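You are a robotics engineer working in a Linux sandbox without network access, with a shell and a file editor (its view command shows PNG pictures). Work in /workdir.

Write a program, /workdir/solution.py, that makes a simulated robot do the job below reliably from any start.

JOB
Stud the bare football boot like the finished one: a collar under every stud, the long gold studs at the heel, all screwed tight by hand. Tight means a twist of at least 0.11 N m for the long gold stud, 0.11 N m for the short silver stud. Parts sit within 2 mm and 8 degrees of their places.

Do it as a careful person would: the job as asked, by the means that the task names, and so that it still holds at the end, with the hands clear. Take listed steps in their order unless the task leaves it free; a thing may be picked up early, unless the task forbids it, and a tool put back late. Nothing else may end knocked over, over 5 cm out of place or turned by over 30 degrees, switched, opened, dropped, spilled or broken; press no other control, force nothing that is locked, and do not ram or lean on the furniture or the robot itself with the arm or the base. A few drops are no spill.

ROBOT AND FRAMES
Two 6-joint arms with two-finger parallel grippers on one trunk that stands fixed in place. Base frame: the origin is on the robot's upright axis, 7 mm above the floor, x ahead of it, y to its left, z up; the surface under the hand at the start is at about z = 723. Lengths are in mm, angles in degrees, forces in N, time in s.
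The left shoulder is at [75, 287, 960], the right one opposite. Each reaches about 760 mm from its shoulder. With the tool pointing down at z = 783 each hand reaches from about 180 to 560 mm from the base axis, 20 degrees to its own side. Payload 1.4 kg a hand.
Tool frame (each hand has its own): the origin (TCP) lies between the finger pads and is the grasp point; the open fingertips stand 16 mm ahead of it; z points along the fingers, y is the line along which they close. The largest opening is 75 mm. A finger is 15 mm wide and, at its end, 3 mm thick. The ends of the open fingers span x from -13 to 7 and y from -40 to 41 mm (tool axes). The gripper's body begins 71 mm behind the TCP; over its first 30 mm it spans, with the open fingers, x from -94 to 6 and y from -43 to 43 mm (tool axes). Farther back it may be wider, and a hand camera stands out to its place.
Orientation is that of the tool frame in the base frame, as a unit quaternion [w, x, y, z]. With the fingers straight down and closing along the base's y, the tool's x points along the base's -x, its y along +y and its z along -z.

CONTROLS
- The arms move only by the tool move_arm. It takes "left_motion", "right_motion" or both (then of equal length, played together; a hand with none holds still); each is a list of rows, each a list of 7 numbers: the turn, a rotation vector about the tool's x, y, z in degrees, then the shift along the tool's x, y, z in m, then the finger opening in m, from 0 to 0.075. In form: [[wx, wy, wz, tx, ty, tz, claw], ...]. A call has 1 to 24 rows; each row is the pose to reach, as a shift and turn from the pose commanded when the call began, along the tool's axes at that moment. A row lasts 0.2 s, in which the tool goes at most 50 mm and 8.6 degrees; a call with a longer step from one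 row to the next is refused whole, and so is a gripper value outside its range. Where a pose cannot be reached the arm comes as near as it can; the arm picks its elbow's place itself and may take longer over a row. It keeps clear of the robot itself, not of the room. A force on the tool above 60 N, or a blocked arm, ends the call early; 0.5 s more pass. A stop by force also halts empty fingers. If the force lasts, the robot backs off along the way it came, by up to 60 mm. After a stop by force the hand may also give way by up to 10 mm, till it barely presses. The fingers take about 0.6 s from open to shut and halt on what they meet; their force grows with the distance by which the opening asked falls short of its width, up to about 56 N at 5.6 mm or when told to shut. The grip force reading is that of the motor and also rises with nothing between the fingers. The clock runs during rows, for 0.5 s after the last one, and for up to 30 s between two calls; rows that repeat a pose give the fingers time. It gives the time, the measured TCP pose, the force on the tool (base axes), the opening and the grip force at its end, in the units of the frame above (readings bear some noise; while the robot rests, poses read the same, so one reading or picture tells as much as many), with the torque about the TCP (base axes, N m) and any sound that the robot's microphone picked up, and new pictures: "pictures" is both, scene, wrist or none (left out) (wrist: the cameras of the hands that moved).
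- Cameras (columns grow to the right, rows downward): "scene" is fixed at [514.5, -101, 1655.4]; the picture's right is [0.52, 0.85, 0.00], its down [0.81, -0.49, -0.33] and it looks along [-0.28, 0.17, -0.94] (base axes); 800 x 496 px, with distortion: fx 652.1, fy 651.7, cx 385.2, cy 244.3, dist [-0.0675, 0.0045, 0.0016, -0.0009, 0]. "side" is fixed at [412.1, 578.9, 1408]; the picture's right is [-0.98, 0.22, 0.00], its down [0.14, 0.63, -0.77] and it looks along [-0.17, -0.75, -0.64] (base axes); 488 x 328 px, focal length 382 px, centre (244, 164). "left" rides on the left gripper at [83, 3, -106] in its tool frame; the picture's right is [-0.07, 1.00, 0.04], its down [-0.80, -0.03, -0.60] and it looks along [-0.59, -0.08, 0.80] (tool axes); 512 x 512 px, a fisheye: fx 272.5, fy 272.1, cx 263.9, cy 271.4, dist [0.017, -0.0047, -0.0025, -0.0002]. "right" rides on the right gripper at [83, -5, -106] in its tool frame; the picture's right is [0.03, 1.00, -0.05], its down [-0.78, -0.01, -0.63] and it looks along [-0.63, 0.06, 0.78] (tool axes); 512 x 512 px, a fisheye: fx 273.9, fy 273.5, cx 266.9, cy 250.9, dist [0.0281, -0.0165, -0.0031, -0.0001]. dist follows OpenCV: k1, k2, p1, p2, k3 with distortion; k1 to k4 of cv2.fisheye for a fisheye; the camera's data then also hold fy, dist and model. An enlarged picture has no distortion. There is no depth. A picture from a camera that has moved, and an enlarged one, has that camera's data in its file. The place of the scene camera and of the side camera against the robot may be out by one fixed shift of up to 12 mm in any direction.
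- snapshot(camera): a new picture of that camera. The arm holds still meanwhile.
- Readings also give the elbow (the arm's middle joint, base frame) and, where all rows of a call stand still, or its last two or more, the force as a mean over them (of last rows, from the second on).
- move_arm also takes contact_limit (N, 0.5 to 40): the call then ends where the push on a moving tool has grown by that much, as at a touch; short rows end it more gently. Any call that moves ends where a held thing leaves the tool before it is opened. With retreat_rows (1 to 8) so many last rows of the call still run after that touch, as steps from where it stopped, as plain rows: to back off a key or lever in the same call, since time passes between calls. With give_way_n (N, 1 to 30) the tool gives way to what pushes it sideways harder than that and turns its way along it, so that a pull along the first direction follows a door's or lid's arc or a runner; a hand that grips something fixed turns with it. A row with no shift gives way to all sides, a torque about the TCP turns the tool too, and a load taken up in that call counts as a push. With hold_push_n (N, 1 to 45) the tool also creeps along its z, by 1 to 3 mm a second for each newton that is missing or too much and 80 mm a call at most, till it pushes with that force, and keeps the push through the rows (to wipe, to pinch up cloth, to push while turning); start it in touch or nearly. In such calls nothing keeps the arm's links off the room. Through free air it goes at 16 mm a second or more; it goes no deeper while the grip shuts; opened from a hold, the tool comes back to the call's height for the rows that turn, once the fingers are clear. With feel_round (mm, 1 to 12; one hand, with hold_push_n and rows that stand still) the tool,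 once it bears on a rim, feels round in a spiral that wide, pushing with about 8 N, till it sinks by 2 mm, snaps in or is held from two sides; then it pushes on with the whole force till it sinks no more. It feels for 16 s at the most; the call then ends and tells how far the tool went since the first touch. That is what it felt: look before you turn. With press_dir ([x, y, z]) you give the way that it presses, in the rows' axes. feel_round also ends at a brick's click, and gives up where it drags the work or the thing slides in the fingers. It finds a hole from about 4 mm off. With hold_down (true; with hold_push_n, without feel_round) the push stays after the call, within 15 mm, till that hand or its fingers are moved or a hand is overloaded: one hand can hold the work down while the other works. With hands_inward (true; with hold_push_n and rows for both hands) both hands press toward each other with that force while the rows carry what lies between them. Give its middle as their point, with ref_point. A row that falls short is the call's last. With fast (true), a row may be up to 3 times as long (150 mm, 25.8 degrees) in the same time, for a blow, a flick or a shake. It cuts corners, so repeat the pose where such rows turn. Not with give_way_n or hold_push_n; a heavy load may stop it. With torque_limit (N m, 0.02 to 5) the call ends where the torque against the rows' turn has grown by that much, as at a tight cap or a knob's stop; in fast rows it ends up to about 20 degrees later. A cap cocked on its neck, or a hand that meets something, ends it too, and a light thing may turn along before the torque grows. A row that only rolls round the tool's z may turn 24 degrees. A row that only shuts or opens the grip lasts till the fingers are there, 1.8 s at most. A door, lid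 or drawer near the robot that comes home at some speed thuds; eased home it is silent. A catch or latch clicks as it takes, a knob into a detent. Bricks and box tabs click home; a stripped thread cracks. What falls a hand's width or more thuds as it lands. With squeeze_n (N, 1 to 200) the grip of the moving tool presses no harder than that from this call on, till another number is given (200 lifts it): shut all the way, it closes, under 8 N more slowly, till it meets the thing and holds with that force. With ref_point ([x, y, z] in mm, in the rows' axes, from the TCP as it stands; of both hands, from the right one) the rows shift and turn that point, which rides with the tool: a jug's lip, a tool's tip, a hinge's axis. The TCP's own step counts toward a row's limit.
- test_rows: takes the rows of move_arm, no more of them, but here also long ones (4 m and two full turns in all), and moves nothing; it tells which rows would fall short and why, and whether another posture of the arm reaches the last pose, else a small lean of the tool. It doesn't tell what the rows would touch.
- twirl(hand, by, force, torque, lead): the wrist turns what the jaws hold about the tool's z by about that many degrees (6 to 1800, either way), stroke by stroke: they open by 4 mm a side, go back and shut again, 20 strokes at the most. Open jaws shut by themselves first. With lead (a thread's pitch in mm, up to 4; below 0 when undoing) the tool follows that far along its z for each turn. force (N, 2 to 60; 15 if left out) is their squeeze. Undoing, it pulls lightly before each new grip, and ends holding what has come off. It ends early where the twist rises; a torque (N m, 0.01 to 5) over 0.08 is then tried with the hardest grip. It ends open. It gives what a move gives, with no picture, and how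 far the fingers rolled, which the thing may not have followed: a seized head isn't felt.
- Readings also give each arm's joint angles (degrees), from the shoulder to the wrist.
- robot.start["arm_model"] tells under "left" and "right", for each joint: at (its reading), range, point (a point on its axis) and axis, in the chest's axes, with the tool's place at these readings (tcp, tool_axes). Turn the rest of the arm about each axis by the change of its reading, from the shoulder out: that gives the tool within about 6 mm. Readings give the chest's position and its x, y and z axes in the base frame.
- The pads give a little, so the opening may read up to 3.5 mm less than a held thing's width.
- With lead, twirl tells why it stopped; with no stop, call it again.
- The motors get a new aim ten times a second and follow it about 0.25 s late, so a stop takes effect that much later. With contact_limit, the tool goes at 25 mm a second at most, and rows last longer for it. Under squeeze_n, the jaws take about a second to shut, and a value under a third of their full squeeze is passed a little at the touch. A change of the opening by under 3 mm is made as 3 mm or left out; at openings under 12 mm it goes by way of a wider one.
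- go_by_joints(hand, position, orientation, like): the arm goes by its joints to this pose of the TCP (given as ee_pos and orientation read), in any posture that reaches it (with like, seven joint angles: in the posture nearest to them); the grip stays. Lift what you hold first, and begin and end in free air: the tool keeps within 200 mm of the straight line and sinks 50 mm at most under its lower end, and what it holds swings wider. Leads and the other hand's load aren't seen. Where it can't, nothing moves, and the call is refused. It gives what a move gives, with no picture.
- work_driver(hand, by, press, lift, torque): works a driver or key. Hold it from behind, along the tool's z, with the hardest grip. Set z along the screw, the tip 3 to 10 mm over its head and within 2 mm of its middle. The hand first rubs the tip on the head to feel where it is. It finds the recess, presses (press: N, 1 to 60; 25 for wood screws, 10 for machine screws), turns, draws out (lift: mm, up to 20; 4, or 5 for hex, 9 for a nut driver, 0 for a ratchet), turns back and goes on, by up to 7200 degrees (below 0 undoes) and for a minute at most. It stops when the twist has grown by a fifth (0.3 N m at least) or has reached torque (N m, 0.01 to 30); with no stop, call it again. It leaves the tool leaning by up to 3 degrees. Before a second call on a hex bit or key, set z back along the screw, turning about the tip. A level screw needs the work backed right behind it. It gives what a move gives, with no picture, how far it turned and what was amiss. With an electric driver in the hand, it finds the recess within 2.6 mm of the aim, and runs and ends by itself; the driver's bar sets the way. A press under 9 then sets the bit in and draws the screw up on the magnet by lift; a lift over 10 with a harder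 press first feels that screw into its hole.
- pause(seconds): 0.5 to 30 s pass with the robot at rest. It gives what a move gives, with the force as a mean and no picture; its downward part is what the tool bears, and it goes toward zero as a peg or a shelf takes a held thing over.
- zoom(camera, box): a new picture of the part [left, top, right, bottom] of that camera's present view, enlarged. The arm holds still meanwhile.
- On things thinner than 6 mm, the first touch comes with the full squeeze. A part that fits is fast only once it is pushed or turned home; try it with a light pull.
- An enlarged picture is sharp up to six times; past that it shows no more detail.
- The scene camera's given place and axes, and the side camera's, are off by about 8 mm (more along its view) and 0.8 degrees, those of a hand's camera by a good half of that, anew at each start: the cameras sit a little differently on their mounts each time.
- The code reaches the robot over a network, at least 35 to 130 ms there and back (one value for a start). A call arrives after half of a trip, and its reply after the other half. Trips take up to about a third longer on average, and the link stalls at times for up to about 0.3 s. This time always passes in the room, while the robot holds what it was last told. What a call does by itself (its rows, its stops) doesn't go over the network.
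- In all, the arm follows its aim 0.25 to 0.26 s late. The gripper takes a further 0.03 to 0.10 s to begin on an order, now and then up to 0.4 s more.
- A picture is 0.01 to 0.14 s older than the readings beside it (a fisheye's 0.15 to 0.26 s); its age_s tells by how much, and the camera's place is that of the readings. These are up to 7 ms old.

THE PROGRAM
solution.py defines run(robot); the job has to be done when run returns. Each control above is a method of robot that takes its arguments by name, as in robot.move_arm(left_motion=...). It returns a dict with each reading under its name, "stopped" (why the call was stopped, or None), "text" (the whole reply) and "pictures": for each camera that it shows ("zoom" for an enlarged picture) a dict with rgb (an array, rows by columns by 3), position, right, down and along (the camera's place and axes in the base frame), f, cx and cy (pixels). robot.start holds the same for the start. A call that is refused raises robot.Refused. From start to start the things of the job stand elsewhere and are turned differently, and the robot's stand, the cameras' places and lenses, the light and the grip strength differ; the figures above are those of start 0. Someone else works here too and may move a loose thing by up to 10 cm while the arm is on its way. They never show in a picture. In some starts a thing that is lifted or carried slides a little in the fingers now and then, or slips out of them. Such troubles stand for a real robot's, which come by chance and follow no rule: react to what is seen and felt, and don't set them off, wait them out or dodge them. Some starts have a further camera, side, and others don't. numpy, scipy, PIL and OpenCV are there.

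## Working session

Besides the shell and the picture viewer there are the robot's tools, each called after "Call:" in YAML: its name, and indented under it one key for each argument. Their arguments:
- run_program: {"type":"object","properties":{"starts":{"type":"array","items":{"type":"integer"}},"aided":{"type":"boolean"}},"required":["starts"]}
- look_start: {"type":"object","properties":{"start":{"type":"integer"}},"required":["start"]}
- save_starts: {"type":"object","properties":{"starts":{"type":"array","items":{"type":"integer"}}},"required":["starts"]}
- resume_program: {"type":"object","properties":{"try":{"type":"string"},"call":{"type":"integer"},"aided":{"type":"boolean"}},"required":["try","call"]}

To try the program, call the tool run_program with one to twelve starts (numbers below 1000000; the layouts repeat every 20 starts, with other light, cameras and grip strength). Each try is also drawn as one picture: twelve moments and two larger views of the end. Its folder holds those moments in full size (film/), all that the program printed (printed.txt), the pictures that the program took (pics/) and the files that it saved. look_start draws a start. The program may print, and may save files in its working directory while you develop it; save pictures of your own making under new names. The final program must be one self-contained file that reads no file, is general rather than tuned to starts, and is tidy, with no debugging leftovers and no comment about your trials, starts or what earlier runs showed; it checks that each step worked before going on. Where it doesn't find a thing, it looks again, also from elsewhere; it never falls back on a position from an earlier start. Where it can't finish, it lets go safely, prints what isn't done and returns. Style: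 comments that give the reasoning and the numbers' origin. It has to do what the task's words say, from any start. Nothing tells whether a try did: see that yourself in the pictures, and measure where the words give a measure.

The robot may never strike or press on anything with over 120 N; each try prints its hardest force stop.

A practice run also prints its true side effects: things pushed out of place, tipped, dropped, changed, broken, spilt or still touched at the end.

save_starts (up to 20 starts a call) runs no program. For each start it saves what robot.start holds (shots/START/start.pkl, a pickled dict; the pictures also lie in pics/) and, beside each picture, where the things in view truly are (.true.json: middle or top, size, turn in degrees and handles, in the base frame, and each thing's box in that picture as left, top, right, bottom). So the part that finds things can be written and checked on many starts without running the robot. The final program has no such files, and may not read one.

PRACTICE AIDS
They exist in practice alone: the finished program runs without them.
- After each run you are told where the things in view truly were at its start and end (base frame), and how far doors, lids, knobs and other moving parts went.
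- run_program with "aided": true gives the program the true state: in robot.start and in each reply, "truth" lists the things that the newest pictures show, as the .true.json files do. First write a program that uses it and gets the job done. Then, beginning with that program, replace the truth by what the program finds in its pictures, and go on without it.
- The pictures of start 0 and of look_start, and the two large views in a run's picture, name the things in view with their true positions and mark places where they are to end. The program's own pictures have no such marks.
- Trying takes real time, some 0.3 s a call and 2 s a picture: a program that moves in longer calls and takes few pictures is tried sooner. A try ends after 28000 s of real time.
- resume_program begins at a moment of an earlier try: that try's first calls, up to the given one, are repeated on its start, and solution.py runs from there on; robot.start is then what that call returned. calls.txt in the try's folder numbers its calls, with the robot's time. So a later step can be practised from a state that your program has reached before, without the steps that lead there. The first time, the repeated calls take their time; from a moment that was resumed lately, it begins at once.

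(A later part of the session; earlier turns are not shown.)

```bash
cd /workdir && cat dev/src/30_* dev/src/60_* dev/src/65_*
```

```text
# ---------------------------------------------------------------------------------------------
# Pictures: finding the model's edges in them
# ---------------------------------------------------------------------------------------------


class Picture:
    """A picture with its lens. Whoever takes it sets its frame (the camera in the board's frame)
    and its screens (things that may hide others)."""

    def __init__(self, data):
        self.rgb = cv2.GaussianBlur(np.float32(data["rgb"]), (0, 0), 0.7)
        self.size = np.array(self.rgb.shape[1::-1])
        self.focal = np.array([data["f"], data.get("fy", data["f"])])
        self.centre = np.array([data["cx"], data["cy"]]) - 0.5  # the data count from a pixel's corner
        self.model, self.dist = data.get("model"), np.array(data.get("dist", np.zeros(5)), float)
        axes = np.array([data["right"], data["down"], data["along"]]).T
        self.reported = pose(turn(turn_of(axes)), data["position"])
        self.frame, self.screens = self.reported, []

    def pixels(self, points, frame=None):
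        """Where points show, by OpenCV's lens models."""
        local = carry(inverse(self.frame if frame is None else frame), points)
        flat, depth, k = local[..., :2], local[..., 2:], self.dist
        if self.model == "fisheye":
            angle = np.arctan2(norm(flat)[..., None], depth)
            flat = unit(flat) * angle * np.polyval([k[3], k[2], k[1], k[0], 1], angle ** 2)
        else:
            flat = flat / np.maximum(depth, 1)
            square = (flat ** 2).sum(-1, keepdims=True)
            radial = np.polyval([k[4], k[1], k[0], 1], square)
            flat = flat * (radial + 2 * (flat @ k[[3, 2]])[..., None]) + square * k[[3, 2]]
        return flat * self.focal + self.centre

    def rays(self, pixels):
        """The directions in which pixels look."""
        matrix = np.diag([*self.focal, 1])
        matrix[:2, 2] = self.centre
        undistort = cv2.fisheye.undistortPoints if self.model == "fisheye" else cv2.undistortPoints
        flat = undistort(np.array(pixels, float).reshape(-1, 1, 2), matrix, self.dist)[:, 0]
        return unit(np.c_[flat, np.ones(len(flat))]) @ axes_of(self.frame).T

    def grain(self, point):
        """Pixels to the millimetre at a point."""
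        return self.focal[0] / norm(point - place_of(self.frame))

    def holds(self, points):
        pixels = self.pixels(points)
        return ((pixels > 4) & (pixels < self.size - 5)).all(1)

    def shows(self, points, owner=None):
        """Which points are in view. Their owner is not hidden by its own earlier likeness."""
        shown, eye = self.holds(points), place_of(self.frame)
        rays = unit(points - eye)
        for screen in self.screens:
            way = screen.middle - eye
            itself = owner and owner.shape is screen.shape and norm(owner.middle - screen.middle) < 11
            if way @ way - (rays @ way).max() ** 2 < screen.shape.radius ** 2 and not itself:
                back = inverse(screen.frame)
                for solid in screen.shape.solids:
                    shown &= ~solid.hides(carry(back, eye), carry(back, points), 0.5)
        return shown

    def colours(self, pixels):
        flat = np.float32(pixels).reshape(-1, pixels.shape[-2], 2)
        found = cv2.remap(self.rgb, flat, None, cv2.INTER_LINEAR, borderMode=cv2.BORDER_REPLICATE)
        return found.reshape(pixels.shape[:-1] + (3,))

    def outline(self, thing, density=1):
        """The thing's visible edges: points in its own frame, their pixels and the normals there."""
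        shape, eye = thing.shape, carry(inverse(thing.frame), place_of(self.frame))
        edges = [solid.edges(eye, shape.spacing / density, shape.tone is None) for solid in shape.solids]
        points, across = map(np.vstack, zip(*edges))
        keep = self.shows(carry(thing.frame, points), thing)
        for solid in shape.solids:
            keep &= ~solid.hides(eye, points, -0.05)
        points, across = points[keep], across[keep]
        pixels = self.pixels(carry(thing.frame, points))
        along = self.pixels(carry(thing.frame, points + 0.01 * np.cross(across, unit(points - eye)))) - pixels
        return points, pixels, unit(np.c_[-along[:, 1], along[:, 0]])

    def edge_offsets(self, pixels, normals, reach, tone):
        """How far along each normal the best edge lies, to a fraction of a pixel; NaN for none."""
        steps = np.arange(-reach - 2, reach + 2.01, 0.25)
        profile = self.colours(pixels[:, None] + normals[:, None] * steps[:, None])
        fall, steps = profile[:, :-8] - profile[:, 8:], steps[4:-4]
        fall = norm(fall) if tone is None else fall @ tone
        peak = (fall / (1 + (steps / reach) ** 2)).argmax(1)
        height = fall[np.arange(len(peak)), peak]
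        weight = np.maximum(fall - 0.6 * height[:, None], 1e-9) * (np.abs(steps - steps[peak, None]) < 2.5)
        found = (height > 4) & (np.abs(steps[peak]) < reach + 0.5)  # grain makes steps of 3 grey levels
        return np.where(found, weight @ steps / weight.sum(1), np.nan)

    def best_match(self, things, radius):
        """Slides the outlines of the things (one thing, in several poses) over the picture by up
        to radius mm. Gives the share of the best outline that lies on edges, its thing and its shift."""
        outlines = [(thing, *self.outline(thing)[1:]) for thing in things]
        outlines = [outline for outline in outlines if len(outline[1]) >= 10]
        if not outlines:
            return 0.0, things[0], np.zeros(2)
        pixels, tone = np.vstack([outline[1] for outline in outlines]), things[0].shape.tone
        zoom = min(2.0, 48 / np.ptp(pixels, axis=0).max())  # coarse enough to forgive a pose 5 degrees out
        span = int(radius * self.grain(things[0].middle) * zoom) + 1
        corner = np.floor(pixels.min(0) - (span + 3) / zoom)
        size = (pixels.max(0) + (span + 3) / zoom - corner).astype(int) + 2
        patch = cv2.warpAffine(self.rgb, np.c_[np.eye(2), -corner], tuple(size), borderMode=cv2.BORDER_REPLICATE)
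        patch = cv2.GaussianBlur(cv2.resize(patch, None, fx=zoom, fy=zoom, interpolation=cv2.INTER_AREA), (0, 0), 0.6)
        down, right = np.gradient(patch if tone is None else (patch @ tone)[..., None], axis=(0, 1))
        strength = np.hypot(norm(down), norm(right))
        scale = cv2.dilate(strength, np.ones((3, 3))) + 2
        maps = []
        for cos, sin, _ in about(Z, np.arange(16) * 22.5) @ X:
            fall = -cos * right - sin * down
            agreement = (norm(fall) if tone is None else fall[..., 0]) - norm(cos * down - sin * right)
            maps.append(np.maximum(agreement, 0) / scale)
        windows = np.lib.stride_tricks.sliding_window_view(np.float32(maps), (2 * span + 1,) * 2, axis=(1, 2))
        best = (0.0, things[0], np.zeros(2))
        for thing, pixels, normals in outlines:
            columns, rows = np.rint((pixels - corner + 0.5) * zoom - 0.5 - span).astype(int).T
            ways = np.rint(np.degrees(np.arctan2(normals[:, 1], normals[:, 0])) / 22.5).astype(int) % 16
            scores = windows[ways, rows, columns].mean(0)
            if scores.max() > best[0]:
                row, column = np.unravel_index(scores.argmax(), scores.shape)
                best = (float(scores.max()), thing, (np.array([column, row]) - span) / zoom)
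        return best

    def evidence(self, thing):
        """For how many mm of the thing's outline the picture has an edge of the same direction,
        beyond the third that chance gives in a busy place."""
        _, pixels, normals = self.outline(thing, 3)
        if not len(pixels):
            return 0.0
        step = max(1.0, 0.25 * self.grain(thing.middle))
        across, along = step * normals, step * normals @ [[0, 1], [-1, 0]]

        def change(at, way):
            return norm(self.colours(at + way) - self.colours(at - way))

        beside = (change(pixels + 2.5 * across, across) + change(pixels - 2.5 * across, across)) / 2
        found = change(pixels, across) > 2.5 + np.maximum(2 * change(pixels, along), beside)
        return (found - 0.3).sum() * thing.shape.spacing / 3

    def sight(self, thing, radius):
        """The pixel of a thing's middle, from its whole outline; None if it is not seen within radius mm."""
        _, pixels, normals = self.outline(thing)
        if len(pixels) < 15 or np.ptp(pixels, axis=0).min() < 2.5:
            return None
        moved = self.best_match([thing], radius)[2]
        reach = max(1.5, np.ptp(pixels, axis=0).max() / 30)
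        offsets = self.edge_offsets(pixels + moved, normals, reach, thing.shape.tone)
        found = np.isfinite(offsets)
        if found.mean() < 0.6:
            return None
        slopes = np.c_[normals, np.ones(len(normals))][found] * 6 / reach  # a shift, and a swelling by blur
        offsets = offsets[found] * 6 / reach
        fit, spread = refine(lambda rows: rows @ slopes.T - offsets, np.zeros(3),
                             np.diag([4, 4, 0.1]) * reach ** 2, rounds=2)
        if (np.abs(slopes @ fit - offsets) < 2.5).sum() < 0.6 * len(pixels) or np.trace(spread) > (reach / 6) ** 2:
            return None
        return self.pixels(thing.middle) + moved + fit[:2]

    def slid(self, thing, moved, plane):
        """The thing shifted within a plane (given by its normal) so that its image moves so far."""
        eye, ray = place_of(self.frame), self.rays(self.pixels(thing.middle) + moved)[0]
        goal = eye + ray * ((thing.middle - eye) @ plane) / (ray @ plane)
        return Thing(thing.shape, shift(goal - thing.middle) @ thing.frame)

    def orange_spots(self):
        """The middles of the orange patches. Gold and wood have under 1.5 times as much red as green."""
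        red, green, blue = np.moveaxis(self.rgb, 2, 0)
        mask = (red + 5 > 1.5 * (green + 5)) & (red > 1.9 * blue) & (red > 45)
        mask = cv2.morphologyEx(np.uint8(mask), cv2.MORPH_CLOSE, np.ones((3, 3)))
        _, _, stats, middles = cv2.connectedComponentsWithStats(mask)
        return middles[1:][stats[1:, cv2.CC_STAT_AREA] > 12]

    def corner_spots(self, grain):
        """The pixels round which edges run in all directions, the strongest first: not the straight
        edges of board and rack, but any small thing."""
        down, right = np.gradient(cv2.GaussianBlur(np.sqrt(self.rgb), (0, 0), 0.5 * grain) * grain, axis=(0, 1))
        xx, xy, yy = (cv2.GaussianBlur((a * b).sum(2), (0, 0), 4.5 * grain)
                      for a, b in ((right, right), (right, down), (down, down)))
        weakest = (xx + yy) / 2 - np.hypot((xx - yy) / 2, xy)
        peaks = weakest == cv2.dilate(weakest, np.ones((2 * int(7 * grain) + 1,) * 2))
        rows, columns = np.nonzero(peaks & (weakest > 0.05))  # silver on the grey board gives 0.1 and more
        return np.c_[columns, rows][np.argsort(-weakest[rows, columns])]

    def fit(self, thing, doubt, axes=np.eye(3)):
        """The thing with its outline pulled onto the picture's edges. The doubt holds the standard
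        deviations of its pose, as a shift along and a turn about the axes."""
        values, pivot = np.zeros(6), pose(axes, thing.waist)

        def frames(rows):
            return pivot @ nudge(pose(), rows) @ inverse(pivot) @ thing.frame

        for reach in np.array([0.8, 0.45, 0.25, 0.2]) * self.grain(thing.middle):
            points, pixels, normals = self.outline(Thing(thing.shape, frames(values)), 3)
            if len(points) < 15:
                break
            offsets = self.edge_offsets(pixels, normals, max(1.2, reach), thing.shape.tone)
            found = np.isfinite(offsets)
            if found.sum() < 15:
                break

            def misfit(rows):
                across = ((self.pixels(carry(frames(rows), points)) - pixels) * normals).sum(-1)
                return (across - offsets)[:, found] / max(0.4, reach / 3)

            values = refine(misfit, np.zeros(6), np.diag(np.square(doubt, dtype=float)), values, rounds=2)[0]
        return Thing(thing.shape, frames(values))


# ---------------------------------------------------------------------------------------------
# Keeping clear of things
# ---------------------------------------------------------------------------------------------


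def box(xs, ys, zs, rounding=0.0):
    """An upright obstacle as one row: middle, half sizes, the radius of its upright edges."""
    bounds = np.array([xs, ys, zs], float)
    return np.r_[bounds.mean(1), np.ptp(bounds, axis=1) / 2 - [rounding, rounding, 0], rounding]


def post(point, radius, low, high):
    return np.r_[point[:2], (low + high) / 2, 0, 0, (high - low) / 2, radius]


def distances(points, boxes):
    """From each point to each box; below zero inside."""
    beyond = np.abs(points[..., None, :] - boxes[:, :3]) - boxes[:, 3:6]
    across = (np.hypot(np.maximum(beyond[..., 0], 0), np.maximum(beyond[..., 1], 0))
              + np.minimum(np.maximum(beyond[..., 0], beyond[..., 1]), 0) - boxes[:, 6])
    return (np.hypot(np.maximum(across, 0), np.maximum(beyond[..., 2], 0))
            + np.minimum(np.maximum(across, beyond[..., 2]), 0))


BOARD = box((-140.5, 140.5), (-309.5, 309.5), (-40, 0), 8)
RACK = box((-95.5, -69.5), (-302, -37), (-40, 12))
TABLE = box((-260, 900), (-900, 900), (-300, TABLE_Z))
BOOT = np.array([box((35, 111), (-165, -17), (66, 146), 34), box((24, 122), (-247, -120), (90, 146), 46),
                 box((37, 109), (-274, -190), (106, 146), 35), *(post(at, 11.5, 140, at[2]) for at in SOCKETS)])
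STAND = np.array([box((19, 127), (-216, -28), (-40, 9), 16), post([73, -75], 26, 0, 90)])
TO_FINISHED = np.r_[0, 305.0, np.zeros(5)]
FIXTURES = np.vstack([
    TABLE, BOARD, RACK, BOOT, STAND, BOOT + TO_FINISHED, STAND + TO_FINISHED,
    *(post(socket, 9.2, 140, socket[2] + COLLAR.top + GOLD.top) for socket in FINISHED_SOCKETS),
    *(post(socket, 4.7, 140, socket[2] + BUSH.top) for socket in SOCKETS),
    *(post(peg, 7, 0, 11) for peg in PEGS),
    box((-2000, 2000), (-1200, -590), (-900, 2000)),  # the wall beside the table
    box((190, 900), (-900, 900), (300, 2000))])  # the cabinet over it
# In the base frame: the zones round the shoulder plate, its pole and the arms' feet that the robot keeps out of.
TRUNK = np.array([box((-300, 184), (-460, 460), (0, 880)), box((-300, 60), (-90, 90), (0, 2000)),
                  post([60, 300], 100, 0, 960), post([60, -300], 100, 0, 960)])


def hand_balls(gap):
    """Balls that cover the hand, in the grip frame: rows of x, y, z and radius."""
    balls = []
    # A finger's sections: how far back, its two edges and its thickness there.
    for z, near, far, thick in ((0, 0, -13.5, 3), (-6, 0.8, -19, 4), (-14, 1.8, -26, 5), (-24, 3, -35, 6),
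                                (-37, 5, -47, 8), (-52, 9, -62, 14), (-61, 9, -78, 16), (-68, 9, -97, 18)):
        for x in np.linspace(near, far, int((near - far) / (5 - z / 4)) + 2):
            balls += [(x, side * (gap / 2 + y), z, 0) for side in (1, -1) for y in (0, thick)]
    balls += [(x, y, -100, 18) for x in (-87, -62, -37, -12) for y in (-36, -12, 12, 36)]  # the body
    balls += [(-50, 0, z, 34) for z in (-135, -165, -195)]  # its motor
    balls += [(x, 0, -133, 8) for x in range(0, 80, 12)] + [(87, 0, -133, 17)]  # the camera on its stalk
    balls = np.array(balls, float)
    balls[:, 3] += 0.025 * norm(balls[:, :3])  # the hand may lean by a degree and a half
    return balls


class Space:
    """The room that one arm has among the fixtures, the loose things and the other arm."""

    TRAVEL_ROOM = 16  # a moving arm strays up to 10 mm from its path
    SLOW_ROOM = 8  # and half of that as it eases in and out
    LEAST_ROOM = 1.5  # guided by its camera, the hand is good to a millimetre

    def __init__(self, arm, gap, held, things, other, posture):
        self.arm, self.calibration = arm, arm.calibration
        boxes = [FIXTURES]
        for thing in things:
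            for solid in thing.shape.solids:
                corners = carry(thing.frame, solid.ends.reshape(-1, 3))
                low, high = corners.min(0), corners.max(0)
                boxes.append(post((low + high) / 2, norm((corners - (low + high) / 2)[:, :2]).max(), low[2], high[2]))
        self.boxes = np.vstack(boxes).astype(np.float32)
        self.hand = hand_balls(gap * self.calibration.scale) / self.calibration.scale
        if held:
            self.hand = np.vstack([self.hand, *([*carry(held.frame, z * Z), 3] for z in (held.shape.bottom + 3, 3))])
        outer, grip = hand_balls(other.width)[::4] / self.calibration.scale, self.calibration.grip(other.hand, posture)
        self.other = np.vstack([self.arm_balls(other, posture), np.c_[carry(grip, outer[:, :3]), outer[:, 3] + 25]])

    def arm_balls(self, arm, angles):
        """Balls along the upper arm, the forearm and the wrist."""
        _, points, _ = arm.chain.links(angles + self.calibration.bend(arm.hand, angles))
        joints = carry(self.calibration.on_board(pose()), points / self.calibration.scale)
        shares = [(1, 0), (1, 0.3), (1, 0.6), (2, 0), (2, 0.25), (2, 0.5), (2, 0.75), (3, 0), (4, 0), (5, 0)]
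        middles = np.stack([joints[..., k, :] * (1 - part) + joints[..., min(k + 1, 5), :] * part
                            for k, part in shares], -2)
        return np.concatenate([middles, np.full(middles.shape[:-1] + (1,), 52.0)], -1)

    @staticmethod
    def room_among(points, radii, boxes):
        room = np.full(len(points), 60.0)
        low, high = points.min(1) - radii.max(), points.max(1) + radii.max()
        for row in boxes:
            half = row[3:6] + [row[6], row[6], 0]
            near = np.maximum(low - row[:3] - half, row[:3] - half - high).max(1) < room
            if near.any():
                room[near] = np.minimum(room[near], (distances(points[near], row[None])[..., 0] - radii).min(1))
        return room

    def hand_room(self, grips):
        """The gap between the hand and the nearest thing, for each of the grip frames."""
        # The fingertips are meant to come down to the floor, so they count as 3 mm higher.
        points = carry(grips, self.hand[:, :3]) + np.outer(np.interp(self.hand[:, 2], [-14, 0], [0, 3]), Z)
        return self.room_among(np.float32(points), np.float32(self.hand[:, 3]), self.boxes)

    def room(self, angles):
        """The gap between the whole arm and the nearest thing, for each row of joint angles."""
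        room, real = np.full(len(angles), -np.inf), np.isfinite(angles[:, 0])
        if real.any():
            grips, limbs = self.calibration.grip(self.arm.hand, angles[real]), self.arm_balls(self.arm, angles[real])
            coarse = self.hand[(self.hand[:, 3] > 8) | (self.hand[:, 2] == 0)]
            points = np.concatenate([limbs[..., :3], carry(grips, coarse[:, :3])], 1)
            radii = np.r_[limbs[0, :, 3], coarse[:, 3]]
            on_base = carry(self.calibration.on_base(pose()), points * self.calibration.scale)
            to_other = norm(points[:, :, None] - self.other[:, :3]) - radii[:, None] - self.other[:, 3]
            to_own = norm(points[:, 8:, None] - points[:, None, :3]) - radii[8:, None] - 72  # hand to upper arm
            room[real] = np.min([self.hand_room(grips), self.room_among(limbs[..., :3], limbs[0, :, 3], FIXTURES),
                                 self.room_among(on_base[:, 5:], radii[5:], TRUNK),
                                 to_other.min((1, 2)) - 15, to_own.min((1, 2))], 0)
        return room

    def passable(self, start, goal, needed):
        count = int(np.abs(goal - start) @ [9, 9, 7, 4, 4, 2] / 14) + 2  # mm a degree, so a test each 14 mm at most
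        return self.room(np.linspace(start, goal, count)).min() >= needed

    def route(self, goal, random):
        """Joint angles to go through to the goal: straight if that is clear, else by way of two
        random trees that grow from both ends till they meet."""
        start = self.arm.angles
        needed = min(self.TRAVEL_ROOM, self.room(np.array([start, goal])).min() - 1)
        if self.passable(start, goal, needed):
            return [goal]
        trees = [[[start]], [[goal]]]
        for attempt in range(1500):
            grown, facing = trees[attempt % 2], trees[1 - attempt % 2]
            guess = start + (goal - start) * random.random() + random.normal([0, -12, -5, 0, 0, 0], 10 + attempt / 20)
            guess = np.clip(guess, self.arm.chain.low + [6, 6, 30, 6, 20, 6], self.arm.chain.high - [6, 6, 25, 6, 20, 6])
            branch = min(grown, key=lambda path: norm(path[-1] - guess))
            guess = branch[-1] + (guess - branch[-1]) * min(1, 35 / norm(guess - branch[-1]))
            if not self.passable(branch[-1], guess, needed):
                continue
            grown.append(branch + [guess])
            partner = min(facing, key=lambda path: norm(path[-1] - guess))
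            if self.passable(guess, partner[-1], needed):
                path = (grown[-1] + partner[::-1])[::-1 if attempt % 2 else 1]
                for k in range(len(path) - 2, 0, -1):
                    if self.passable(path[k - 1], path[k + 1], needed):
                        del path[k]
                return path[1:]
        raise Setback(f"no clear way was found for the {self.arm.hand} arm")

    def way_out(self, grips):
        """For each grip frame, the best short straight shift that gets the hand into the open, and
        the room that it has there."""
        best, shifts = np.full(len(grips), -np.inf), np.tile(20 * Z, (len(grips), 1))
        tight = np.minimum(self.hand_room(grips), 3) - 0.5
        for back, out in ((0, 0), (1, 0), (0, 1), (0, 2.5)):
            open_ = np.nonzero(best < self.TRAVEL_ROOM)[0]
            way = 36 * unit(Z - back * grips[open_, :3, 2] - out * X)
            room = self.room(self.arm.solve(shift(way) @ grips[open_]))
            for share in (0.15, 0.5):
                room[self.hand_room(shift(share * way) @ grips[open_]) < tight[open_] + 4 * share] = -np.inf
            better = room > best[open_]
            best[open_[better]], shifts[open_[better]] = room[better], way[better]
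            if (best >= self.TRAVEL_ROOM).all():
                break
        return shifts, best

    def access(self, grips, spare=2):
        """The room at each grip frame that the arm can get to from the open; 0 for the others."""
        angles = self.arm.solve(grips, spare)
        room = self.room(angles)
        free = room > self.LEAST_ROOM
        for posture in self.arm.balked:
            free &= np.abs(angles - posture).max(1) > 6
        if free.any():
            free[free] = self.way_out(grips[free])[1] > self.SLOW_ROOM
        return np.where(free, room, 0)


# ---------------------------------------------------------------------------------------------
# Recognising loose parts
# ---------------------------------------------------------------------------------------------

# What a part can lie on, from the top down.
FLOORS = np.vstack([BOOT[:3], BOOT[:3] + TO_FINISHED, RACK, STAND[0], STAND[0] + TO_FINISHED, BOARD, TABLE])
SEEN = 10  # mm of evidence; a whole part in plain view gives 20 to 70


def floor_hit(eye, ray, height):
    """Where a line of sight first comes so low over a floor."""
    hits = eye + np.outer(FLOORS[:, 2] + FLOORS[:, 5] + height - eye[2], ray / min(ray[2], -1e-3))
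    real = (distances(hits, FLOORS).diagonal() < height + 0.2) & ((hits - eye) @ ray > 0)
    return hits[np.r_[real[:-1], True].argmax()]


def resting(shape, rotation, eye, ray):
    """The part so turned, with its waist on a line of sight, on the floor, peg or rack that is there."""
    part = Thing(shape, pose(rotation))
    waist = floor_hit(eye, ray, part.waist[2] - part.corners[:, 2].min())
    seats = (PEGS if shape is COLLAR else RACK_HOLES) + part.waist
    seated = eye + ray * (seats[0, 2] - eye[2]) / ray[2]
    if part.axis[2] > 0.9 and norm(seats - seated).min() < 3:
        waist = seated
    return Thing(shape, pose(rotation, waist - part.waist))


def has_its_colour(picture, part):
    """Whether most of the part shows, in its own colour. Red against blue is about 1 for silver, 2 for
    the wooden rack, 3 for a collar and over 5 for gold, which may mirror so much wood that green does
    not tell it from a collar."""
    angles, heights = grid(np.arange(0, 360, 30), np.linspace(1, part.shape.top - 1, 7))
    inside = carry(part.frame, about(Z, angles) @ X * (6.5 if part.shape is COLLAR else 4) + np.outer(heights, Z))
    shown = picture.shows(inside, part)
    if shown.mean() < 0.45:
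        return False
    red, green, blue = np.median(picture.colours(picture.pixels(inside[shown])), axis=0) + 4
    if part.shape is COLLAR:
        return red > 1.4 * green and green < 3.4 * blue
    return red > 3.3 * blue and green > 2.3 * blue if part.shape is GOLD else red < 1.7 * blue


def recognise(picture, shape, point, radius):
    """The part that best explains the picture, resting in any way within radius mm of a point, and
    the evidence for it."""
    eye = place_of(picture.frame)
    ray = unit(point - eye)
    spins = [0] if shape is COLLAR else [0, 12, 24, 36, 48]
    best = (Thing(shape, shift(point)), 0.0)
    for lean, yaws in ((0, spins), (180, spins), *((90, sector) for sector in np.arange(0, 360, 7.5).reshape(6, -1))):
        guesses = [resting(shape, about(Z, yaw) @ about(Y, lean), eye, ray) for yaw in yaws]
        _, guess, moved = picture.best_match(guesses, radius)
        guess = resting(shape, axes_of(guess.frame), eye, picture.rays(picture.pixels(guess.waist) + moved)[0])
        if has_its_colour(picture, guess):
            part = picture.fit(guess, [1, 1, 0.1, 0.5, 0.5, 5])
            best = max(best, (part, picture.evidence(part)), key=lambda pair: pair[1])
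    return best
```

```bash
cd /workdir && cat dev/src/70_* dev/src/75_* 
```

```text
# ---------------------------------------------------------------------------------------------
# The bench: both arms, the cameras and what is known of the things
# ---------------------------------------------------------------------------------------------

FOLDED = np.array([0.0, -28, 110, 68, 90, 0])  # the hand drawn in, 15 cm above the boots
STUDS = [GOLD, SILVER, SILVER] * 2  # for each socket: the first of either row is at the heel
FINISHED_STUDS = [Thing(shape, shift(at + COLLAR.top * Z)) for shape, at in zip(STUDS, FINISHED_SOCKETS)]
SCREENS = [*(Thing(Shape("boot", [block((45, 101), (-250, -35), (112, 143))]), shift(y * Y)) for y in (0, 305)),
           Thing(Shape("rack", [block((-95, -70), (-301, -38), (0, 11))]), pose()), *FINISHED_STUDS]
STOCK = [Thing(COLLAR, shift(at)) for at in PEGS]
SEATED_COLLARS = [Thing(COLLAR, shift(at - SINK * Z)) for at in SOCKETS]
FINGER_ROOTS = Shape("finger", [block((-60, 3), (-60, 60), (-40, -17))])


def attitude(yaw, tilt):
    """The hand's axes: heading that way on the board, with the fingers swung forward from straight
    down by the tilt. Its camera then looks level at a tilt of 52 degrees, and straight down at -38."""
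    return about(Z, yaw) @ about(Y, 180 - np.asarray(tilt))


def level_axes(grip):
    """Ahead, to the left and up, for a hand whose fingers close level."""
    side = unit(grip[:3, 1] * [1, 1, 0])
    return np.c_[np.cross(side, Z), side, Z]


class Bench:
    def __init__(self, robot):
        self.robot, self.random = robot, np.random.default_rng(0)
        self.calibration = Calibration(robot.start)
        self.arms = {hand: Arm(robot, hand, self.calibration) for hand in HANDS}
        self.lenses = {name: Picture(robot.start["pictures"][name]) for name in (*HANDS, "scene")}
        self.fixed_marks = ([Thing(COLLAR, shift(at)) for at in FINISHED_SOCKETS]
                            + [Thing(BUSH, shift(at)) for at in SOCKETS]
                            + [Thing(RACK_HOLE, shift(at)) for at in RACK_HOLES])
        self.loose = list(STOCK)  # as last seen
        self.fitted = {}  # by socket and shape
        self.twists = {}  # by socket, for the studs that are tight
        self.misses = []  # grip frames at which taking a part did not work out
        self.held = None  # the part in the working hand, in its grip frame
        self.working, self.surveyed = None, []

    @property
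    def things(self):
        return self.loose + list(self.fitted.values())

    @property
    def carried(self):
        """The held part, in the board's frame."""
        return Thing(self.held.shape, self.working.grip @ self.held.frame)

    # Looking

    def angles_of(self, name):
        return self.arms[name].angles if name in HANDS else None

    def lens(self, name):
        """The camera's whole view as it stands now, to tell where things will show."""
        self.lenses[name].frame = self.calibration.camera(name, self.angles_of(name))
        return self.lenses[name]

    def picture(self, name, point=None, radius=0):
        """A new picture: the whole view, or one enlarged to so many millimetres round a point."""
        lens = self.lens(name)
        if point is None:
            picture = Picture(self.robot.snapshot(camera=name)["pictures"][name])
        else:
            half = lens.size * np.clip(radius * lens.grain(point) / lens.size[1], 1 / 12, 0.4)
            middle = np.clip(lens.pixels(point), half, lens.size - half)
            window = np.rint(np.r_[middle - half, middle + half]).astype(int).tolist()
            picture = Picture(self.robot.zoom(camera=name, box=window)["pictures"]["zoom"])
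        picture.frame = lens.frame
        picture.screens = (SCREENS + self.things + ([self.carried] if self.held else [])
                           + [finger for arm in self.arms.values() for finger in arm.fingers()])
        return picture

    def marks(self):
        """The things whose places are known: those of the board itself, and collars on pegs and bushes."""
        return (self.fixed_marks + [part for part in self.loose if part in STOCK]
                + [part for part in self.fitted.values() if part.shape is COLLAR])

    def orange_marks(self):
        return np.array([mark.middle for mark in self.marks() if mark.shape is COLLAR])

    def take_bearings(self, name, picture):
        """Corrects the calibration by the known marks in a picture; gives how many were seen."""
        angles, seen = self.angles_of(name), []
        for mark in self.marks():
            if (np.abs(picture.pixels(mark.middle) / picture.size - 0.5) < 0.5).all():
                pixel = picture.sight(mark, min(8, 1.5 + 3 * self.calibration.doubt(name, angles, mark.middle)))
                if pixel is not None:
                    seen.append((mark.middle, pixel, 0.07 if mark in self.fixed_marks else 0.15))
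        if seen:
            points, pixels, errors = map(np.array, zip(*seen))
            errors = np.hypot(0.2, errors * picture.grain(points))
            self.calibration.learn_marks(name, angles, picture, points, pixels, errors)
        return len(seen)

    def look(self, point):
        """Takes the working hand's bearings and gives its close view of a point."""
        hand = self.working.hand
        #P g = self.working.grip
        self.calibration.loosen_board(0.1)
        picture = self.picture(hand)
        expected = picture.shows(np.array([mark.middle for mark in self.marks()]) + 5 * Z).sum()
        seen = self.take_bearings(hand, picture)
        if seen < (expected - 3) / 4:
            raise Setback("the board is not where it was")
        picture = self.picture(hand, point)
        self.take_bearings(hand, picture)
        #P P('    look', seen, 'of', expected, step_between(g, self.working.grip))
        return picture

    def find_board(self, name):
        picture = self.picture(name)
        return (self.calibration.find_board(name, self.angles_of(name), picture, self.orange_marks())
                and self.take_bearings(name, picture) >= 6)

    # Getting about

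    def other(self, arm):
        return self.arms["left" if arm.hand == "right" else "right"]

    def space(self, arm, gap=None, ignoring=()):
        things = [thing for thing in self.things if thing not in ignoring]
        held = self.held if arm is self.working and self.held not in ignoring else None
        other = self.other(arm)
        posture = FOLDED if other is self.working else other.angles  # it will have made way
        return Space(arm, gap or arm.gap, held, things, other, posture)

    def withdraw(self, arm):
        """Gets the hand slowly out of a tight place, past whatever stands between its fingers."""
        if self.space(arm).hand_room(arm.grip[None])[0] < Space.SLOW_ROOM:
            between = [thing for thing in self.things if norm(thing.waist - place_of(arm.grip)) < 12]
            goal = shift(self.space(arm, ignoring=between).way_out(arm.grip[None])[0][0]) @ arm.grip
            if np.isfinite(arm.solve(goal, spare=-1)).all():
                arm.glide(goal, 0.25)

    def travel(self, arm, angles, gap=None):
        """Goes to a posture, opening or closing the fingers to a gap on the way."""
        self.withdraw(arm)
        if gap:
            arm.opening = gap * self.calibration.scale
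        arm.follow(self.space(arm, max(gap or 0, arm.gap)).route(angles, self.random))

    def approach(self, grip, ignoring, gap=None):
        """Takes the working hand to the open place from which it can get to a grip frame."""
        way = self.space(self.working, gap, ignoring).way_out(grip[None])[0][0]
        self.travel(self.working, self.working.path(shift(way) @ grip), gap)

    def park(self, arm):
        """Folds the arm and swings it outward, as far as the wall leaves room."""
        places = FOLDED + np.outer([-50, -35, -20, -10, 0], np.eye(6)[0])
        place = places[np.minimum(self.space(arm).room(places), 25).argmax()]
        if np.abs(place - arm.angles).max() > 3:
            self.travel(arm, place)

    def take_up(self, arm):
        """Makes this the arm that works; the other one keeps out of its way."""
        if self.working is not arm:
            self.park(self.other(arm))
            self.working = arm
        if arm not in self.surveyed:
            self.survey(arm)

    def shoulder(self, arm):
        return place_of(self.calibration.on_board(shift(arm.chain.points[0])))

    def heading(self, arm, points):
        """The direction from the arm's shoulder to the points, as a yaw."""
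        return yaw_of(points - self.shoulder(arm))

    def begin(self):
        """Draws both hands out of the scene camera's view and finds the board."""
        for arm in self.arms.values():
            if arm.measured[2, 3] < 980:  # beside the boots: straight up first
                arm.follow([arm.chain.solve(shift([-15, 0, 80]) @ arm.measured)], 0.6)
            arm.take_pose(arm.chain.forward(FOLDED))
        for arm in self.arms.values():
            arm.send([FOLDED] * 3)
        self.locate_board()

    def locate_board(self):
        """Finds the board from above, or else with a hand that looks round from high over the boots."""
        if self.find_board("scene"):
            return
        for swing, arm in itertools.product((20, 35, 0), self.arms.values()):
            arm.follow([FOLDED, FOLDED + [swing, 22, -18, 12, 0, 0]])
            found = self.find_board(arm.hand)
            arm.follow([FOLDED])
            if found:
                return
        raise Setback("the board with the boots was not found")

    def survey(self, arm):
        """Calibrates an arm: looks at the board from the postures that it is least sure of."""
        places = self.random.uniform([-220, -300, 190], [60, 250, 300], (1500, 3))
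        yaws = self.heading(arm, places) + self.random.uniform(-85, 85, len(places))
        grips = pose(attitude(yaws, self.random.uniform(-30, 45, len(places))), places)
        views = fingers = 0
        self.calibration.begin_survey()
        for attempt in range(16):
            postures = arm.solve(grips, spare=4)
            postures = postures[self.space(arm).room(postures) > (40 if views < 2 else 25)]
            cameras = self.calibration.camera(arm.hand, postures)
            in_view = (unit(carry(inverse(cameras), self.orange_marks())) @ unit(np.array([0, -0.2, 1])) > 0.74).sum(1)
            postures = postures[in_view >= min(10, np.sort(in_view)[-20:][0])]
            postures = self.random.permutation(postures)[:25]
            ahead = carry(self.calibration.grip(arm.hand, postures), 60 * Z)
            doubts = [self.calibration.doubt(arm.hand, *view) for view in zip(postures, ahead)]
            self.travel(arm, postures[np.argmax(doubts)], (64, 22)[attempt % 2])
            if max(doubts) > 2.5:
                views += self.find_board(arm.hand)
            else:
                views += self.take_bearings(arm.hand, self.picture(arm.hand)) >= 6
            if fingers < 4:
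                fingers += self.see_fingertips(arm)
            if views >= 8 and fingers >= 4:
                self.surveyed.append(arm)
                self.calibration.end_survey(arm.hand)
                #P P('SURVEY', arm.hand, attempt, 'scale', self.calibration.scale * 100, 'board', self.calibration.get('board'), 'eye', self.calibration.get(arm.hand), 'fr', arm.friction.mean(0))
                return
        raise Setback(f"the {arm.hand} hand's camera did not make out the board and its fingertips")

    def see_fingertips(self, arm):
        """Measures where the hand's camera sits against its fingertips."""
        picture = self.picture(arm.hand, carry(arm.grip, -6 * Z), arm.gap / 2 + 18)
        picture.screens = [Thing(FINGER_ROOTS, arm.grip)]
        tips = arm.fingers(detail=1)
        corners = np.array([place_of(tip.frame) for tip in tips])
        seen = [picture.sight(tip, 12) for tip in tips]
        if any(pixel is None for pixel in seen):
            return False
        moves = np.array([pixel - picture.pixels(tip.middle) for pixel, tip in zip(seen, tips)])
        points = np.outer(list(FINGERS), Y) * arm.width / 2
        self.calibration.learn_fingers(arm.hand, picture, points, picture.pixels(corners) + moves)
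        return True


# ---------------------------------------------------------------------------------------------
# Searching the bench for the loose parts
# ---------------------------------------------------------------------------------------------

NEEDED = {COLLAR: 6, GOLD: 2, SILVER: 4}


def lacking(bench):
    """The kinds of which some part is not accounted for."""
    shapes = [part.shape for part in bench.things + [bench.held] if part]
    return [shape for shape, count in NEEDED.items() if shapes.count(shape) < count]


def scan(bench, name):
    """Looks closely at each small unknown thing that a camera sees, and takes the likeliest for
    the parts that are lacking."""
    whole = bench.picture(name)
    bench.take_bearings(name, whole)
    eye, views, finds = place_of(whole.frame), [], []
    known = np.array([thing.middle for thing in bench.things + FINISHED_STUDS] + [*SOCKETS, *FINISHED_SOCKETS])
    for pixel in whole.corner_spots(0.7 if name == "scene" else 1.3)[:150]:
        ray = whole.rays(pixel)[0]
        point = floor_hit(eye, ray, 6)
        if not (-225 < point[0] < 230 and -480 < point[1] < 400 and ray @ whole.frame[:3, 2] > 0.7
                and whole.grain(point) > 0.55 and whole.shows(point[None])[0]
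                and norm(np.cross(known - eye, ray)).min() > 12):
            continue
        around = point + 20 * np.array([X, -X, Y, -Y])
        view = next((view for view in views if view.holds(around).all()), None)
        if view is None:
            view = bench.picture(name, point, 35)
            views.append(view)
        finds += [recognise(view, shape, point, 14) for shape in lacking(bench)]
    for part, evidence in sorted(finds, key=lambda find: -find[1]):
        apart = all(norm(np.cross(thing.waist - eye, unit(part.waist - eye))) > 11 for thing in bench.things)
        if evidence > SEEN and apart and part.shape in lacking(bench):
            bench.loose.append(part)
            #P P('  found', name, part.shape.name, part.waist, part.axis, evidence)


def search_from_above(bench):
    """Finds the board and the loose parts anew with the scene camera."""
    for arm in bench.arms.values():
        bench.park(arm)
    bench.calibration.loosen_board(1)
    if bench.take_bearings("scene", bench.picture("scene")) < 5:
        bench.locate_board()
    bench.loose = []
    view = bench.picture("scene", PEGS.mean(0), 80)
    for collar in STOCK:
        part, evidence = recognise(view, COLLAR, collar.waist, 2)
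        if evidence > SEEN and norm(view.pixels(part.waist) - view.pixels(collar.waist)) < 2.5 * view.grain(part.waist):
            bench.loose.append(collar)
    scan(bench, "scene")


def search_by_hand(bench, shape):
    """Takes a hand's camera round the boots, which hide some of the board from above, till it finds
    a part of that kind."""
    for x, y in ((40, -280), (10, -150), (30, -10), (-140, -280), (-140, -80), (0, 130), (60, -390), (-140, 150)):
        point = np.array([x, y, 0.0])
        arm = min(bench.arms.values(), key=lambda arm: norm(bench.shoulder(arm) - point) - 250 * (arm in bench.surveyed))
        bench.take_up(arm)
        places = point + bench.random.uniform([-160, -140, 50], [40, 140, 220], (800, 3))
        yaws, tilts = bench.random.uniform([-90, -30], [90, 40], (800, 2)).T
        postures = arm.solve(pose(attitude(yaws, tilts), places), spare=4)
        postures = postures[bench.space(arm).room(postures) > 25]
        if len(postures):
            # The point should show just beyond the fingertips, and from not too far.
            seen = carry(inverse(bench.calibration.camera(arm.hand, postures)), point)
            bench.travel(arm, postures[(unit(seen) @ unit(np.array([0, -0.35, 1])) - norm(seen) / 3000).argmax()])
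            scan(bench, arm.hand)
        if any(part.shape is shape for part in bench.loose):
            return
```

```bash
cd /workdir && cat dev/src/80_* dev/src/85_*
```

```text
# ---------------------------------------------------------------------------------------------
# Planning. The sole is too high and too far off for a hand that points straight down, so the
# hand leans, and holds parts with the corner of its pads. Its "hold" is the tilt that it has
# while the part is upright. A stud that lies is taken from its head's side with the fingers
# swung back, which gives a hold of 90 degrees more than the tilt.
# ---------------------------------------------------------------------------------------------

BITE = 3.1  # the pads' corner reaches past the waist, to 0.9 mm short of what the part is set on
PAD_WIDTH = 13.5
OPEN = 30  # leaves 6 mm beside a collar, and as much between a finger and the next socket's
HOLDS = {0: (42, 36, 48, 52, 30, 56), 90: (58, 54, 63, 68, 72)}  # for each stance, the best first

Grasp = namedtuple("Grasp", "cost arm part grip gap direct")


def stance(part):
    """0 for a part that is upright, 90 for one that lies and 180 for one that is upside down."""
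    return 90 * round(np.degrees(np.arccos(np.clip(part.axis[2], -1, 1))) / 90)


def hold_of(held):
    return np.degrees(np.arctan2(-held.axis[0], -held.axis[2]))


def as_held(part, grip):
    """The part in the grip frame, once the pads have centred and squared it."""
    ahead = level_axes(grip)[:, 0]
    axis = np.copysign(1, part.axis @ ahead) * ahead if stance(part) == 90 else part.axis
    axis = unit(axis @ axes_of(grip) * [1, 0, 1])
    held = Thing(part.shape, pose(np.c_[Y, np.cross(axis, Y), axis]))
    return Thing(part.shape, shift(carry(inverse(grip), part.waist) * [1, 0, 1] - held.waist) @ held.frame)


def grips_on(part, yaws, tilts):
    """Grip frames that have a resting part's waist well inside the pads."""
    lying = stance(part) == 90
    # How far the fingertips reach down past the waist: beside a part that lies, nearly to the floor.
    depth = (HEX_FLATS / 2 - 0.5 if lying else BITE) + (2 if lying and part.shape is COLLAR else 0)
    rise, slope = depth if lying else 1, np.tan(np.radians(np.maximum(tilts, 1)))
    back = np.where(tilts < 0, BITE + 0.4, (np.minimum(rise / slope, PAD_WIDTH) - rise * slope) / 2)
    up = PAD_WIDTH * np.sin(np.radians(np.maximum(-tilts, 0))) - depth
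    return pose(attitude(yaws, tilts), part.waist - back[:, None] * (about(Z, yaws) @ X) + np.outer(up, Z))


def swing(bench, arm, socket, grip):
    """The longest run of poses, 10 degrees apart and clockwise, that a grip frame which heads along X
    can take round a socket."""
    centre = SOCKETS[socket]
    grips = pose(about(Z, bench.heading(arm, centre) + np.arange(130, -131, -10)), centre) @ shift(-centre) @ grip
    ignoring = [bench.held, bench.fitted.get((socket, STUDS[socket]))]
    free = bench.space(arm, OPEN, ignoring).access(grips, spare=1) > 0
    runs = np.split(np.arange(len(free)), np.nonzero(np.diff(free))[0] + 1)
    return grips[max((run for run in runs if free[run[0]]), key=len, default=[])]


def can_set(bench, arm, socket, shape, hold):
    """Whether the arm can set a part on the socket with that hold; a stud it must also turn by 60 degrees."""
    foot = 0 if shape is COLLAR else BUSH.top + THREAD_LENGTH
    grip = pose(attitude(0, hold), Thing(shape, shift(SOCKETS[socket] + (foot - BITE) * Z)).waist)
    return len(swing(bench, arm, socket, grip)) >= (4 if shape is COLLAR else 8)


def best_grasp(bench, arm, part, holds, like=None):
    """The arm's best way to take a part, or None. It is direct if it gives one of the holds."""
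    lying = stance(part) == 90
    tilts = [*np.subtract(HOLDS[90], 90), 0, 15, 30, 44] if lying else [*HOLDS[0], 15, 0]
    turns, tilts = grid(np.arange(0, 360, 10), np.array(tilts))
    grips = grips_on(part, turns + lying * yaw_of(part.axis), tilts)
    direct = np.isin(tilts + stance(part), holds) & (turns * lying == 0) & (abs(part.axis[2]) * lying < 0.1)
    askew = lying * np.abs(np.sin(np.radians(turns)))
    cost = np.where(direct, np.abs(tilts + stance(part) - HOLDS[90 * lying][0]),
                    100 + 25 * askew + np.abs(tilts - (10 if lying else 44)) / 3)
    cost += np.abs((yaw_of(grips[:, :3, 1]) + 90 - bench.heading(arm, part.waist)) % 360 - 180) / 20
    for miss in bench.misses:
        cost += 40 * (norm(step_between(miss, grips)) < 15)
    if like is not None:
        cost -= 8 * (norm(step_between(like, grips)[:, 3:]) < 6)
    # The fingers open by 7 mm a side more than the part is wide, or by half of that where it is cramped.
    widths = 2 * np.abs(grips[:, :3, 1] @ (part.corners - part.waist).T).max(1)
    best = None
    for gap in (21, 25, 29, 33, 41):
        spare = (gap - widths) / 2
        fitting = np.nonzero((spare > 3.2) & (spare < 10) & (cost < (best.cost if best else np.inf)))[0]
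        room = bench.space(arm, gap, [part]).access(grips[fitting]) if len(fitting) else []
        for k, clear in zip(fitting, room):
            total = cost[k] + 3 * max(7 - spare[k], 0) + 6 * max(2.8 - clear, 0)
            if clear and (best is None or total < best.cost):
                best = Grasp(total, arm, part, grips[k], gap, direct[k])
    return best


def choose_grasp(bench, arms, parts, socket, like=None):
    """The best way to take one of the parts. Changing arms is only worth it for a direct grasp."""
    found = []
    for rank, arm in enumerate(arms):
        holds = [hold for pose_ in {stance(part) for part in parts} for hold in HOLDS.get(pose_, ())
                 if can_set(bench, arm, socket, parts[0].shape, hold)]
        grasps = [best_grasp(bench, arm, part, holds, like) for part in parts]
        found += [(grasp.cost + 50 * rank, grasp) for grasp in grasps if grasp]
        if any(cost < 50 for cost, _ in found):
            break
    if not found:
        raise Setback(f"no hand can get at a {parts[0].shape.name}")
    return min(found, key=lambda pair: pair[0])[1]


def clear_spots(bench):
    """Places on the board and the table, 25 mm from any edge and 40 mm from any other part."""
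    xs, ys = grid(np.arange(-175, -20, 28.0), np.arange(-380, 221, 40.0))
    spots = np.c_[xs, ys, np.full(len(xs), -1.0)]
    beyond = np.abs(spots[:, :2]) - BOARD[3:5] - BOARD[6]
    spots[:, 2] = np.where(beyond.max(1) > 0, TABLE_Z, 0)
    others = np.array([*PEGS, *(part.waist for part in bench.loose)])
    return spots[(np.abs(beyond.max(1)) > 20) & (distances(spots, RACK[None])[:, 0] > 20)
                 & (norm(spots[:, None] - others).min(1) > 40)]


def resting_place(bench, socket):
    """The grip frame at which to put the held part down, if possible so that a direct grasp can follow."""
    arm, held = bench.working, bench.held
    # A stud would topple if it were stood on its thread. The last 15 degrees a part may drop by itself.
    tilts = (hold_of(held) - np.array([90, -90, 0] if held.shape is COLLAR else [90, -90]) + 180) % 360 - 180
    tilt = np.clip(tilts[np.abs(tilts - 10).argmin()], -38, 48)
    part = Thing(held.shape, pose(attitude(0, tilt)) @ held.frame)
    height = 0.5 - min(part.corners[:, 2].min(), PAD_WIDTH * np.sin(np.radians(min(tilt, 0))))
    spots = clear_spots(bench)
    index, yaws = grid(np.arange(len(spots)), np.arange(0, 360, 20))
    moves = pose(about(Z, yaws), spots[index] + height * Z)
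    moves = moves[bench.space(arm, arm.gap + 14, [held]).access(moves @ pose(attitude(0, tilt))) > 2.4]
    if not len(moves):
        raise Setback(f"there is no place to put the {held.shape.name} down")
    merit = np.zeros(len(moves))
    for taker in (arm, bench.other(arm)):
        holds = [hold for hold in HOLDS[stance(part)] if can_set(bench, taker, socket, held.shape, hold)]
        for rank, hold in enumerate(holds):
            grip = grips_on(part, np.array([yaw_of(part.axis) * stance(part) / 90]), np.array([hold - stance(part)]))
            space = bench.space(taker, OPEN + 8, [held])  # with room for the part to land a little off
            merit = np.maximum(merit, (space.access(moves @ grip, spare=6) > 2.4) * (1000 - 100 * rank))
            if merit.any():
                break
        if merit.any():
            break
    #P P('  resting', hold_of(held), tilt, len(moves), (merit > 0).sum(), taker.hand, holds)
    return moves[(merit - norm(place_of(moves) - place_of(arm.grip))).argmax()] @ pose(attitude(0, tilt))


def best_stroke(bench, arm, socket):
    """The grip frames of the widest stroke round a stud. Its flats come round every 60 degrees, and
    the closing pads make up for 10 that are missing."""
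    strokes = []
    for hold in (42, 48, 36, 54, 60):
        grips = swing(bench, arm, socket, pose(attitude(0, hold), SOCKETS[socket] + (COLLAR.top + 2.7) * Z))
        count = max(count for count in (0, 6, 7, 12, 13, 18, 19) if count <= len(grips))
        strokes.append(grips[(len(grips) - count) // 2:][:count])
    return max(strokes, key=lambda stroke: len(stroke) // 6)


# ---------------------------------------------------------------------------------------------
# Taking parts up and putting them down
# ---------------------------------------------------------------------------------------------

CARRYING_SQUEEZE = 24  # N


def gripping(arm, shape):
    """Whether the fingers have closed on such a part across its axis. The pads give by 1 to 2 mm."""
    return 14 < arm.gap < 19 if shape is COLLAR else HEX_FLATS - 2.2 < arm.gap < HEX_CORNERS + 0.5


def examine(bench, part):
    """Looks closely at a loose part and gives it as it is now."""
    seen, evidence = recognise(bench.look(part.waist), part.shape, part.waist, 8)
    #P P('  examine', part.shape.name, evidence, seen.waist - part.waist, part.axis, seen.axis)
    if evidence < SEEN:
        raise Setback(f"a {part.shape.name} is no longer where it was seen")
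    if part in STOCK and norm(seen.waist - part.waist) < 2.5:
        return part
    bench.loose[bench.loose.index(part)] = seen
    return seen


def close_in(bench, grasp, socket):
    """Goes over the part and looks at it, till the grasp planned for what it sees is the one at hand."""
    for _ in range(4):
        #P P(' grasp', grasp.arm.hand, grasp.part.shape.name, grasp.part.waist, 'cost', grasp.cost, 'gap', grasp.gap, 'yaw', yaw_of(level_axes(grasp.grip)[:, 0]), 'tilt', np.degrees(np.arcsin(-grasp.grip[2, 0])), grasp.direct)
        bench.approach(grasp.grip, [grasp.part], grasp.gap)
        earlier, part = grasp.grip, examine(bench, grasp.part)
        grasp = choose_grasp(bench, [grasp.arm], [part], socket, like=earlier)
        if norm(step_between(earlier, grasp.grip)) < 9:
            return grasp
    raise Setback(f"it is not clear how a {grasp.part.shape.name} lies")


def come_down(bench, grip, point):
    """Takes the hand the last way to a grip frame, lining it up before its fingertips pass a part."""
    arm, axes = bench.working, level_axes(grip)
    halfway = shift(15 * unit(place_of(arm.grip) - place_of(grip))) @ grip
    arm.glide(halfway)
    bench.look(point)
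    arm.settle(halfway, [1.5, 1, 2, 3, 3, 3], axes)
    arm.glide(shift(2 * Z) @ grip, 0.15)
    bench.look(point)
    if arm.settle(grip, [0.5, 0.8, 0.45, 2, 2, 3], axes, tries=10) > 3:
        raise Setback("the fingers did not get down to their place")


def pick_up(bench, grasp):
    arm, part = grasp.arm, grasp.part
    bench.misses.append(grasp.grip)
    come_down(bench, grasp.grip, part.waist)
    arm.set_fingers(0, CARRYING_SQUEEZE)
    #P P('  closed', arm.gap, arm.reply[arm.hand + '_grip_force'], step_between(grasp.grip, arm.grip))
    if arm.gap < 4 or (grasp.direct and not gripping(arm, part.shape)):
        arm.set_fingers(grasp.gap)
        raise Setback(f"the fingers did not get hold of a {part.shape.name}")
    bench.misses.pop()
    bench.loose.remove(part)
    bench.held = as_held(part, arm.grip)
    if stance(part) == 0:
        arm.glide(shift((THREAD_LENGTH + 3) * Z) @ arm.grip, 0.15)  # straight off its peg or out of its hole
    bench.withdraw(arm)


def check_grip(bench):
    if bench.working.gap < 4:
        name, bench.held = bench.held.shape.name, None
        raise Setback(f"a {name} slipped out of the fingers")


def see_held(bench):
    """Takes the hand's bearings and measures how the part sits in the fingers, where it may have slid
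    or swung. Gives the picture."""
    check_grip(bench)
    arm, picture = bench.working, bench.look(place_of(bench.carried.frame))
    part, side = bench.carried, arm.grip[:3, 1]
    ahead = unit(np.cross(side, np.cross(part.waist - place_of(picture.frame), side)))
    axes, fits = np.c_[ahead, side, np.cross(ahead, side)], []
    # The pads bear on a stud's flats or on its corners. A swing has to explain the picture clearly
    # better than none, since an outline looks much the same from above and from below.
    for swings, trust in (([0], 1), ([8, 16, 26, 38], 0.85), ([-8, -16, -26, -38], 0.85)):
        swing, spin = grid(swings, [0] if part.shape is COLLAR else [0, 30])
        frames = pose(about(side, swing), part.waist) @ shift(-part.waist) @ part.frame @ pose(about(Z, spin))
        _, guess, moved = picture.best_match([Thing(part.shape, frame) for frame in frames], 6)
        fit = picture.fit(picture.slid(guess, moved, ahead), [1, 0.5, 1, 1, 1 if trust == 1 else 4, 3], axes)
        fits.append((trust * picture.evidence(fit), fit))
    seen = max(fits, key=lambda pair: pair[0])[1]
    #P P('    held', np.array([f[0] for f in fits]), (step_between(part.frame @ shift(4 * Z), seen.frame @ shift(4 * Z)).reshape(2, 3) @ axes).ravel()[:5], 'gap', arm.gap)
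    if picture.evidence(seen) < SEEN or not gripping(arm, part.shape):
        raise Setback(f"the {part.shape.name} no longer sits well in the fingers")
    bench.held = Thing(part.shape, inverse(arm.grip) @ seen.frame)
    return picture


def set_aside(bench, socket):
    """Puts the held part down where it is easier to take."""
    check_grip(bench)
    arm, grip = bench.working, resting_place(bench, socket)
    #P P(' aside', place_of(grip), yaw_of(level_axes(grip)[:, 0]))
    bench.approach(grip, [bench.held])
    check_grip(bench)
    arm.glide(shift(4 * Z) @ grip, 0.25)
    bench.look(bench.carried.waist)
    arm.settle(grip, [4, 4, 0.6, 3, 3, 3], tries=6)
    bench.loose.append(bench.carried)
    bench.held = None
    arm.set_fingers(arm.gap + 14)
    bench.withdraw(arm)


def fetch(bench, socket, shape):
    """Ends with a part of that kind in a hand that can set it on the socket."""
    for _ in range(6):
        if not any(part.shape is shape for part in bench.loose):
            search_by_hand(bench, shape)
        parts = [part for part in bench.loose if part.shape is shape]
        if not parts:
            raise Setback(f"no loose {shape.name} is to be seen")
        grasp = choose_grasp(bench, [bench.working, bench.other(bench.working)], parts, socket)
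        known = grasp.arm in bench.surveyed
        bench.take_up(grasp.arm)
        if known:  # else the plan is made anew, with the arm as it truly is
            grasp = close_in(bench, grasp, socket)
            pick_up(bench, grasp)
            if grasp.direct:
                return
            set_aside(bench, socket)
    raise Setback(f"no {shape.name} could be taken the right way round")
```

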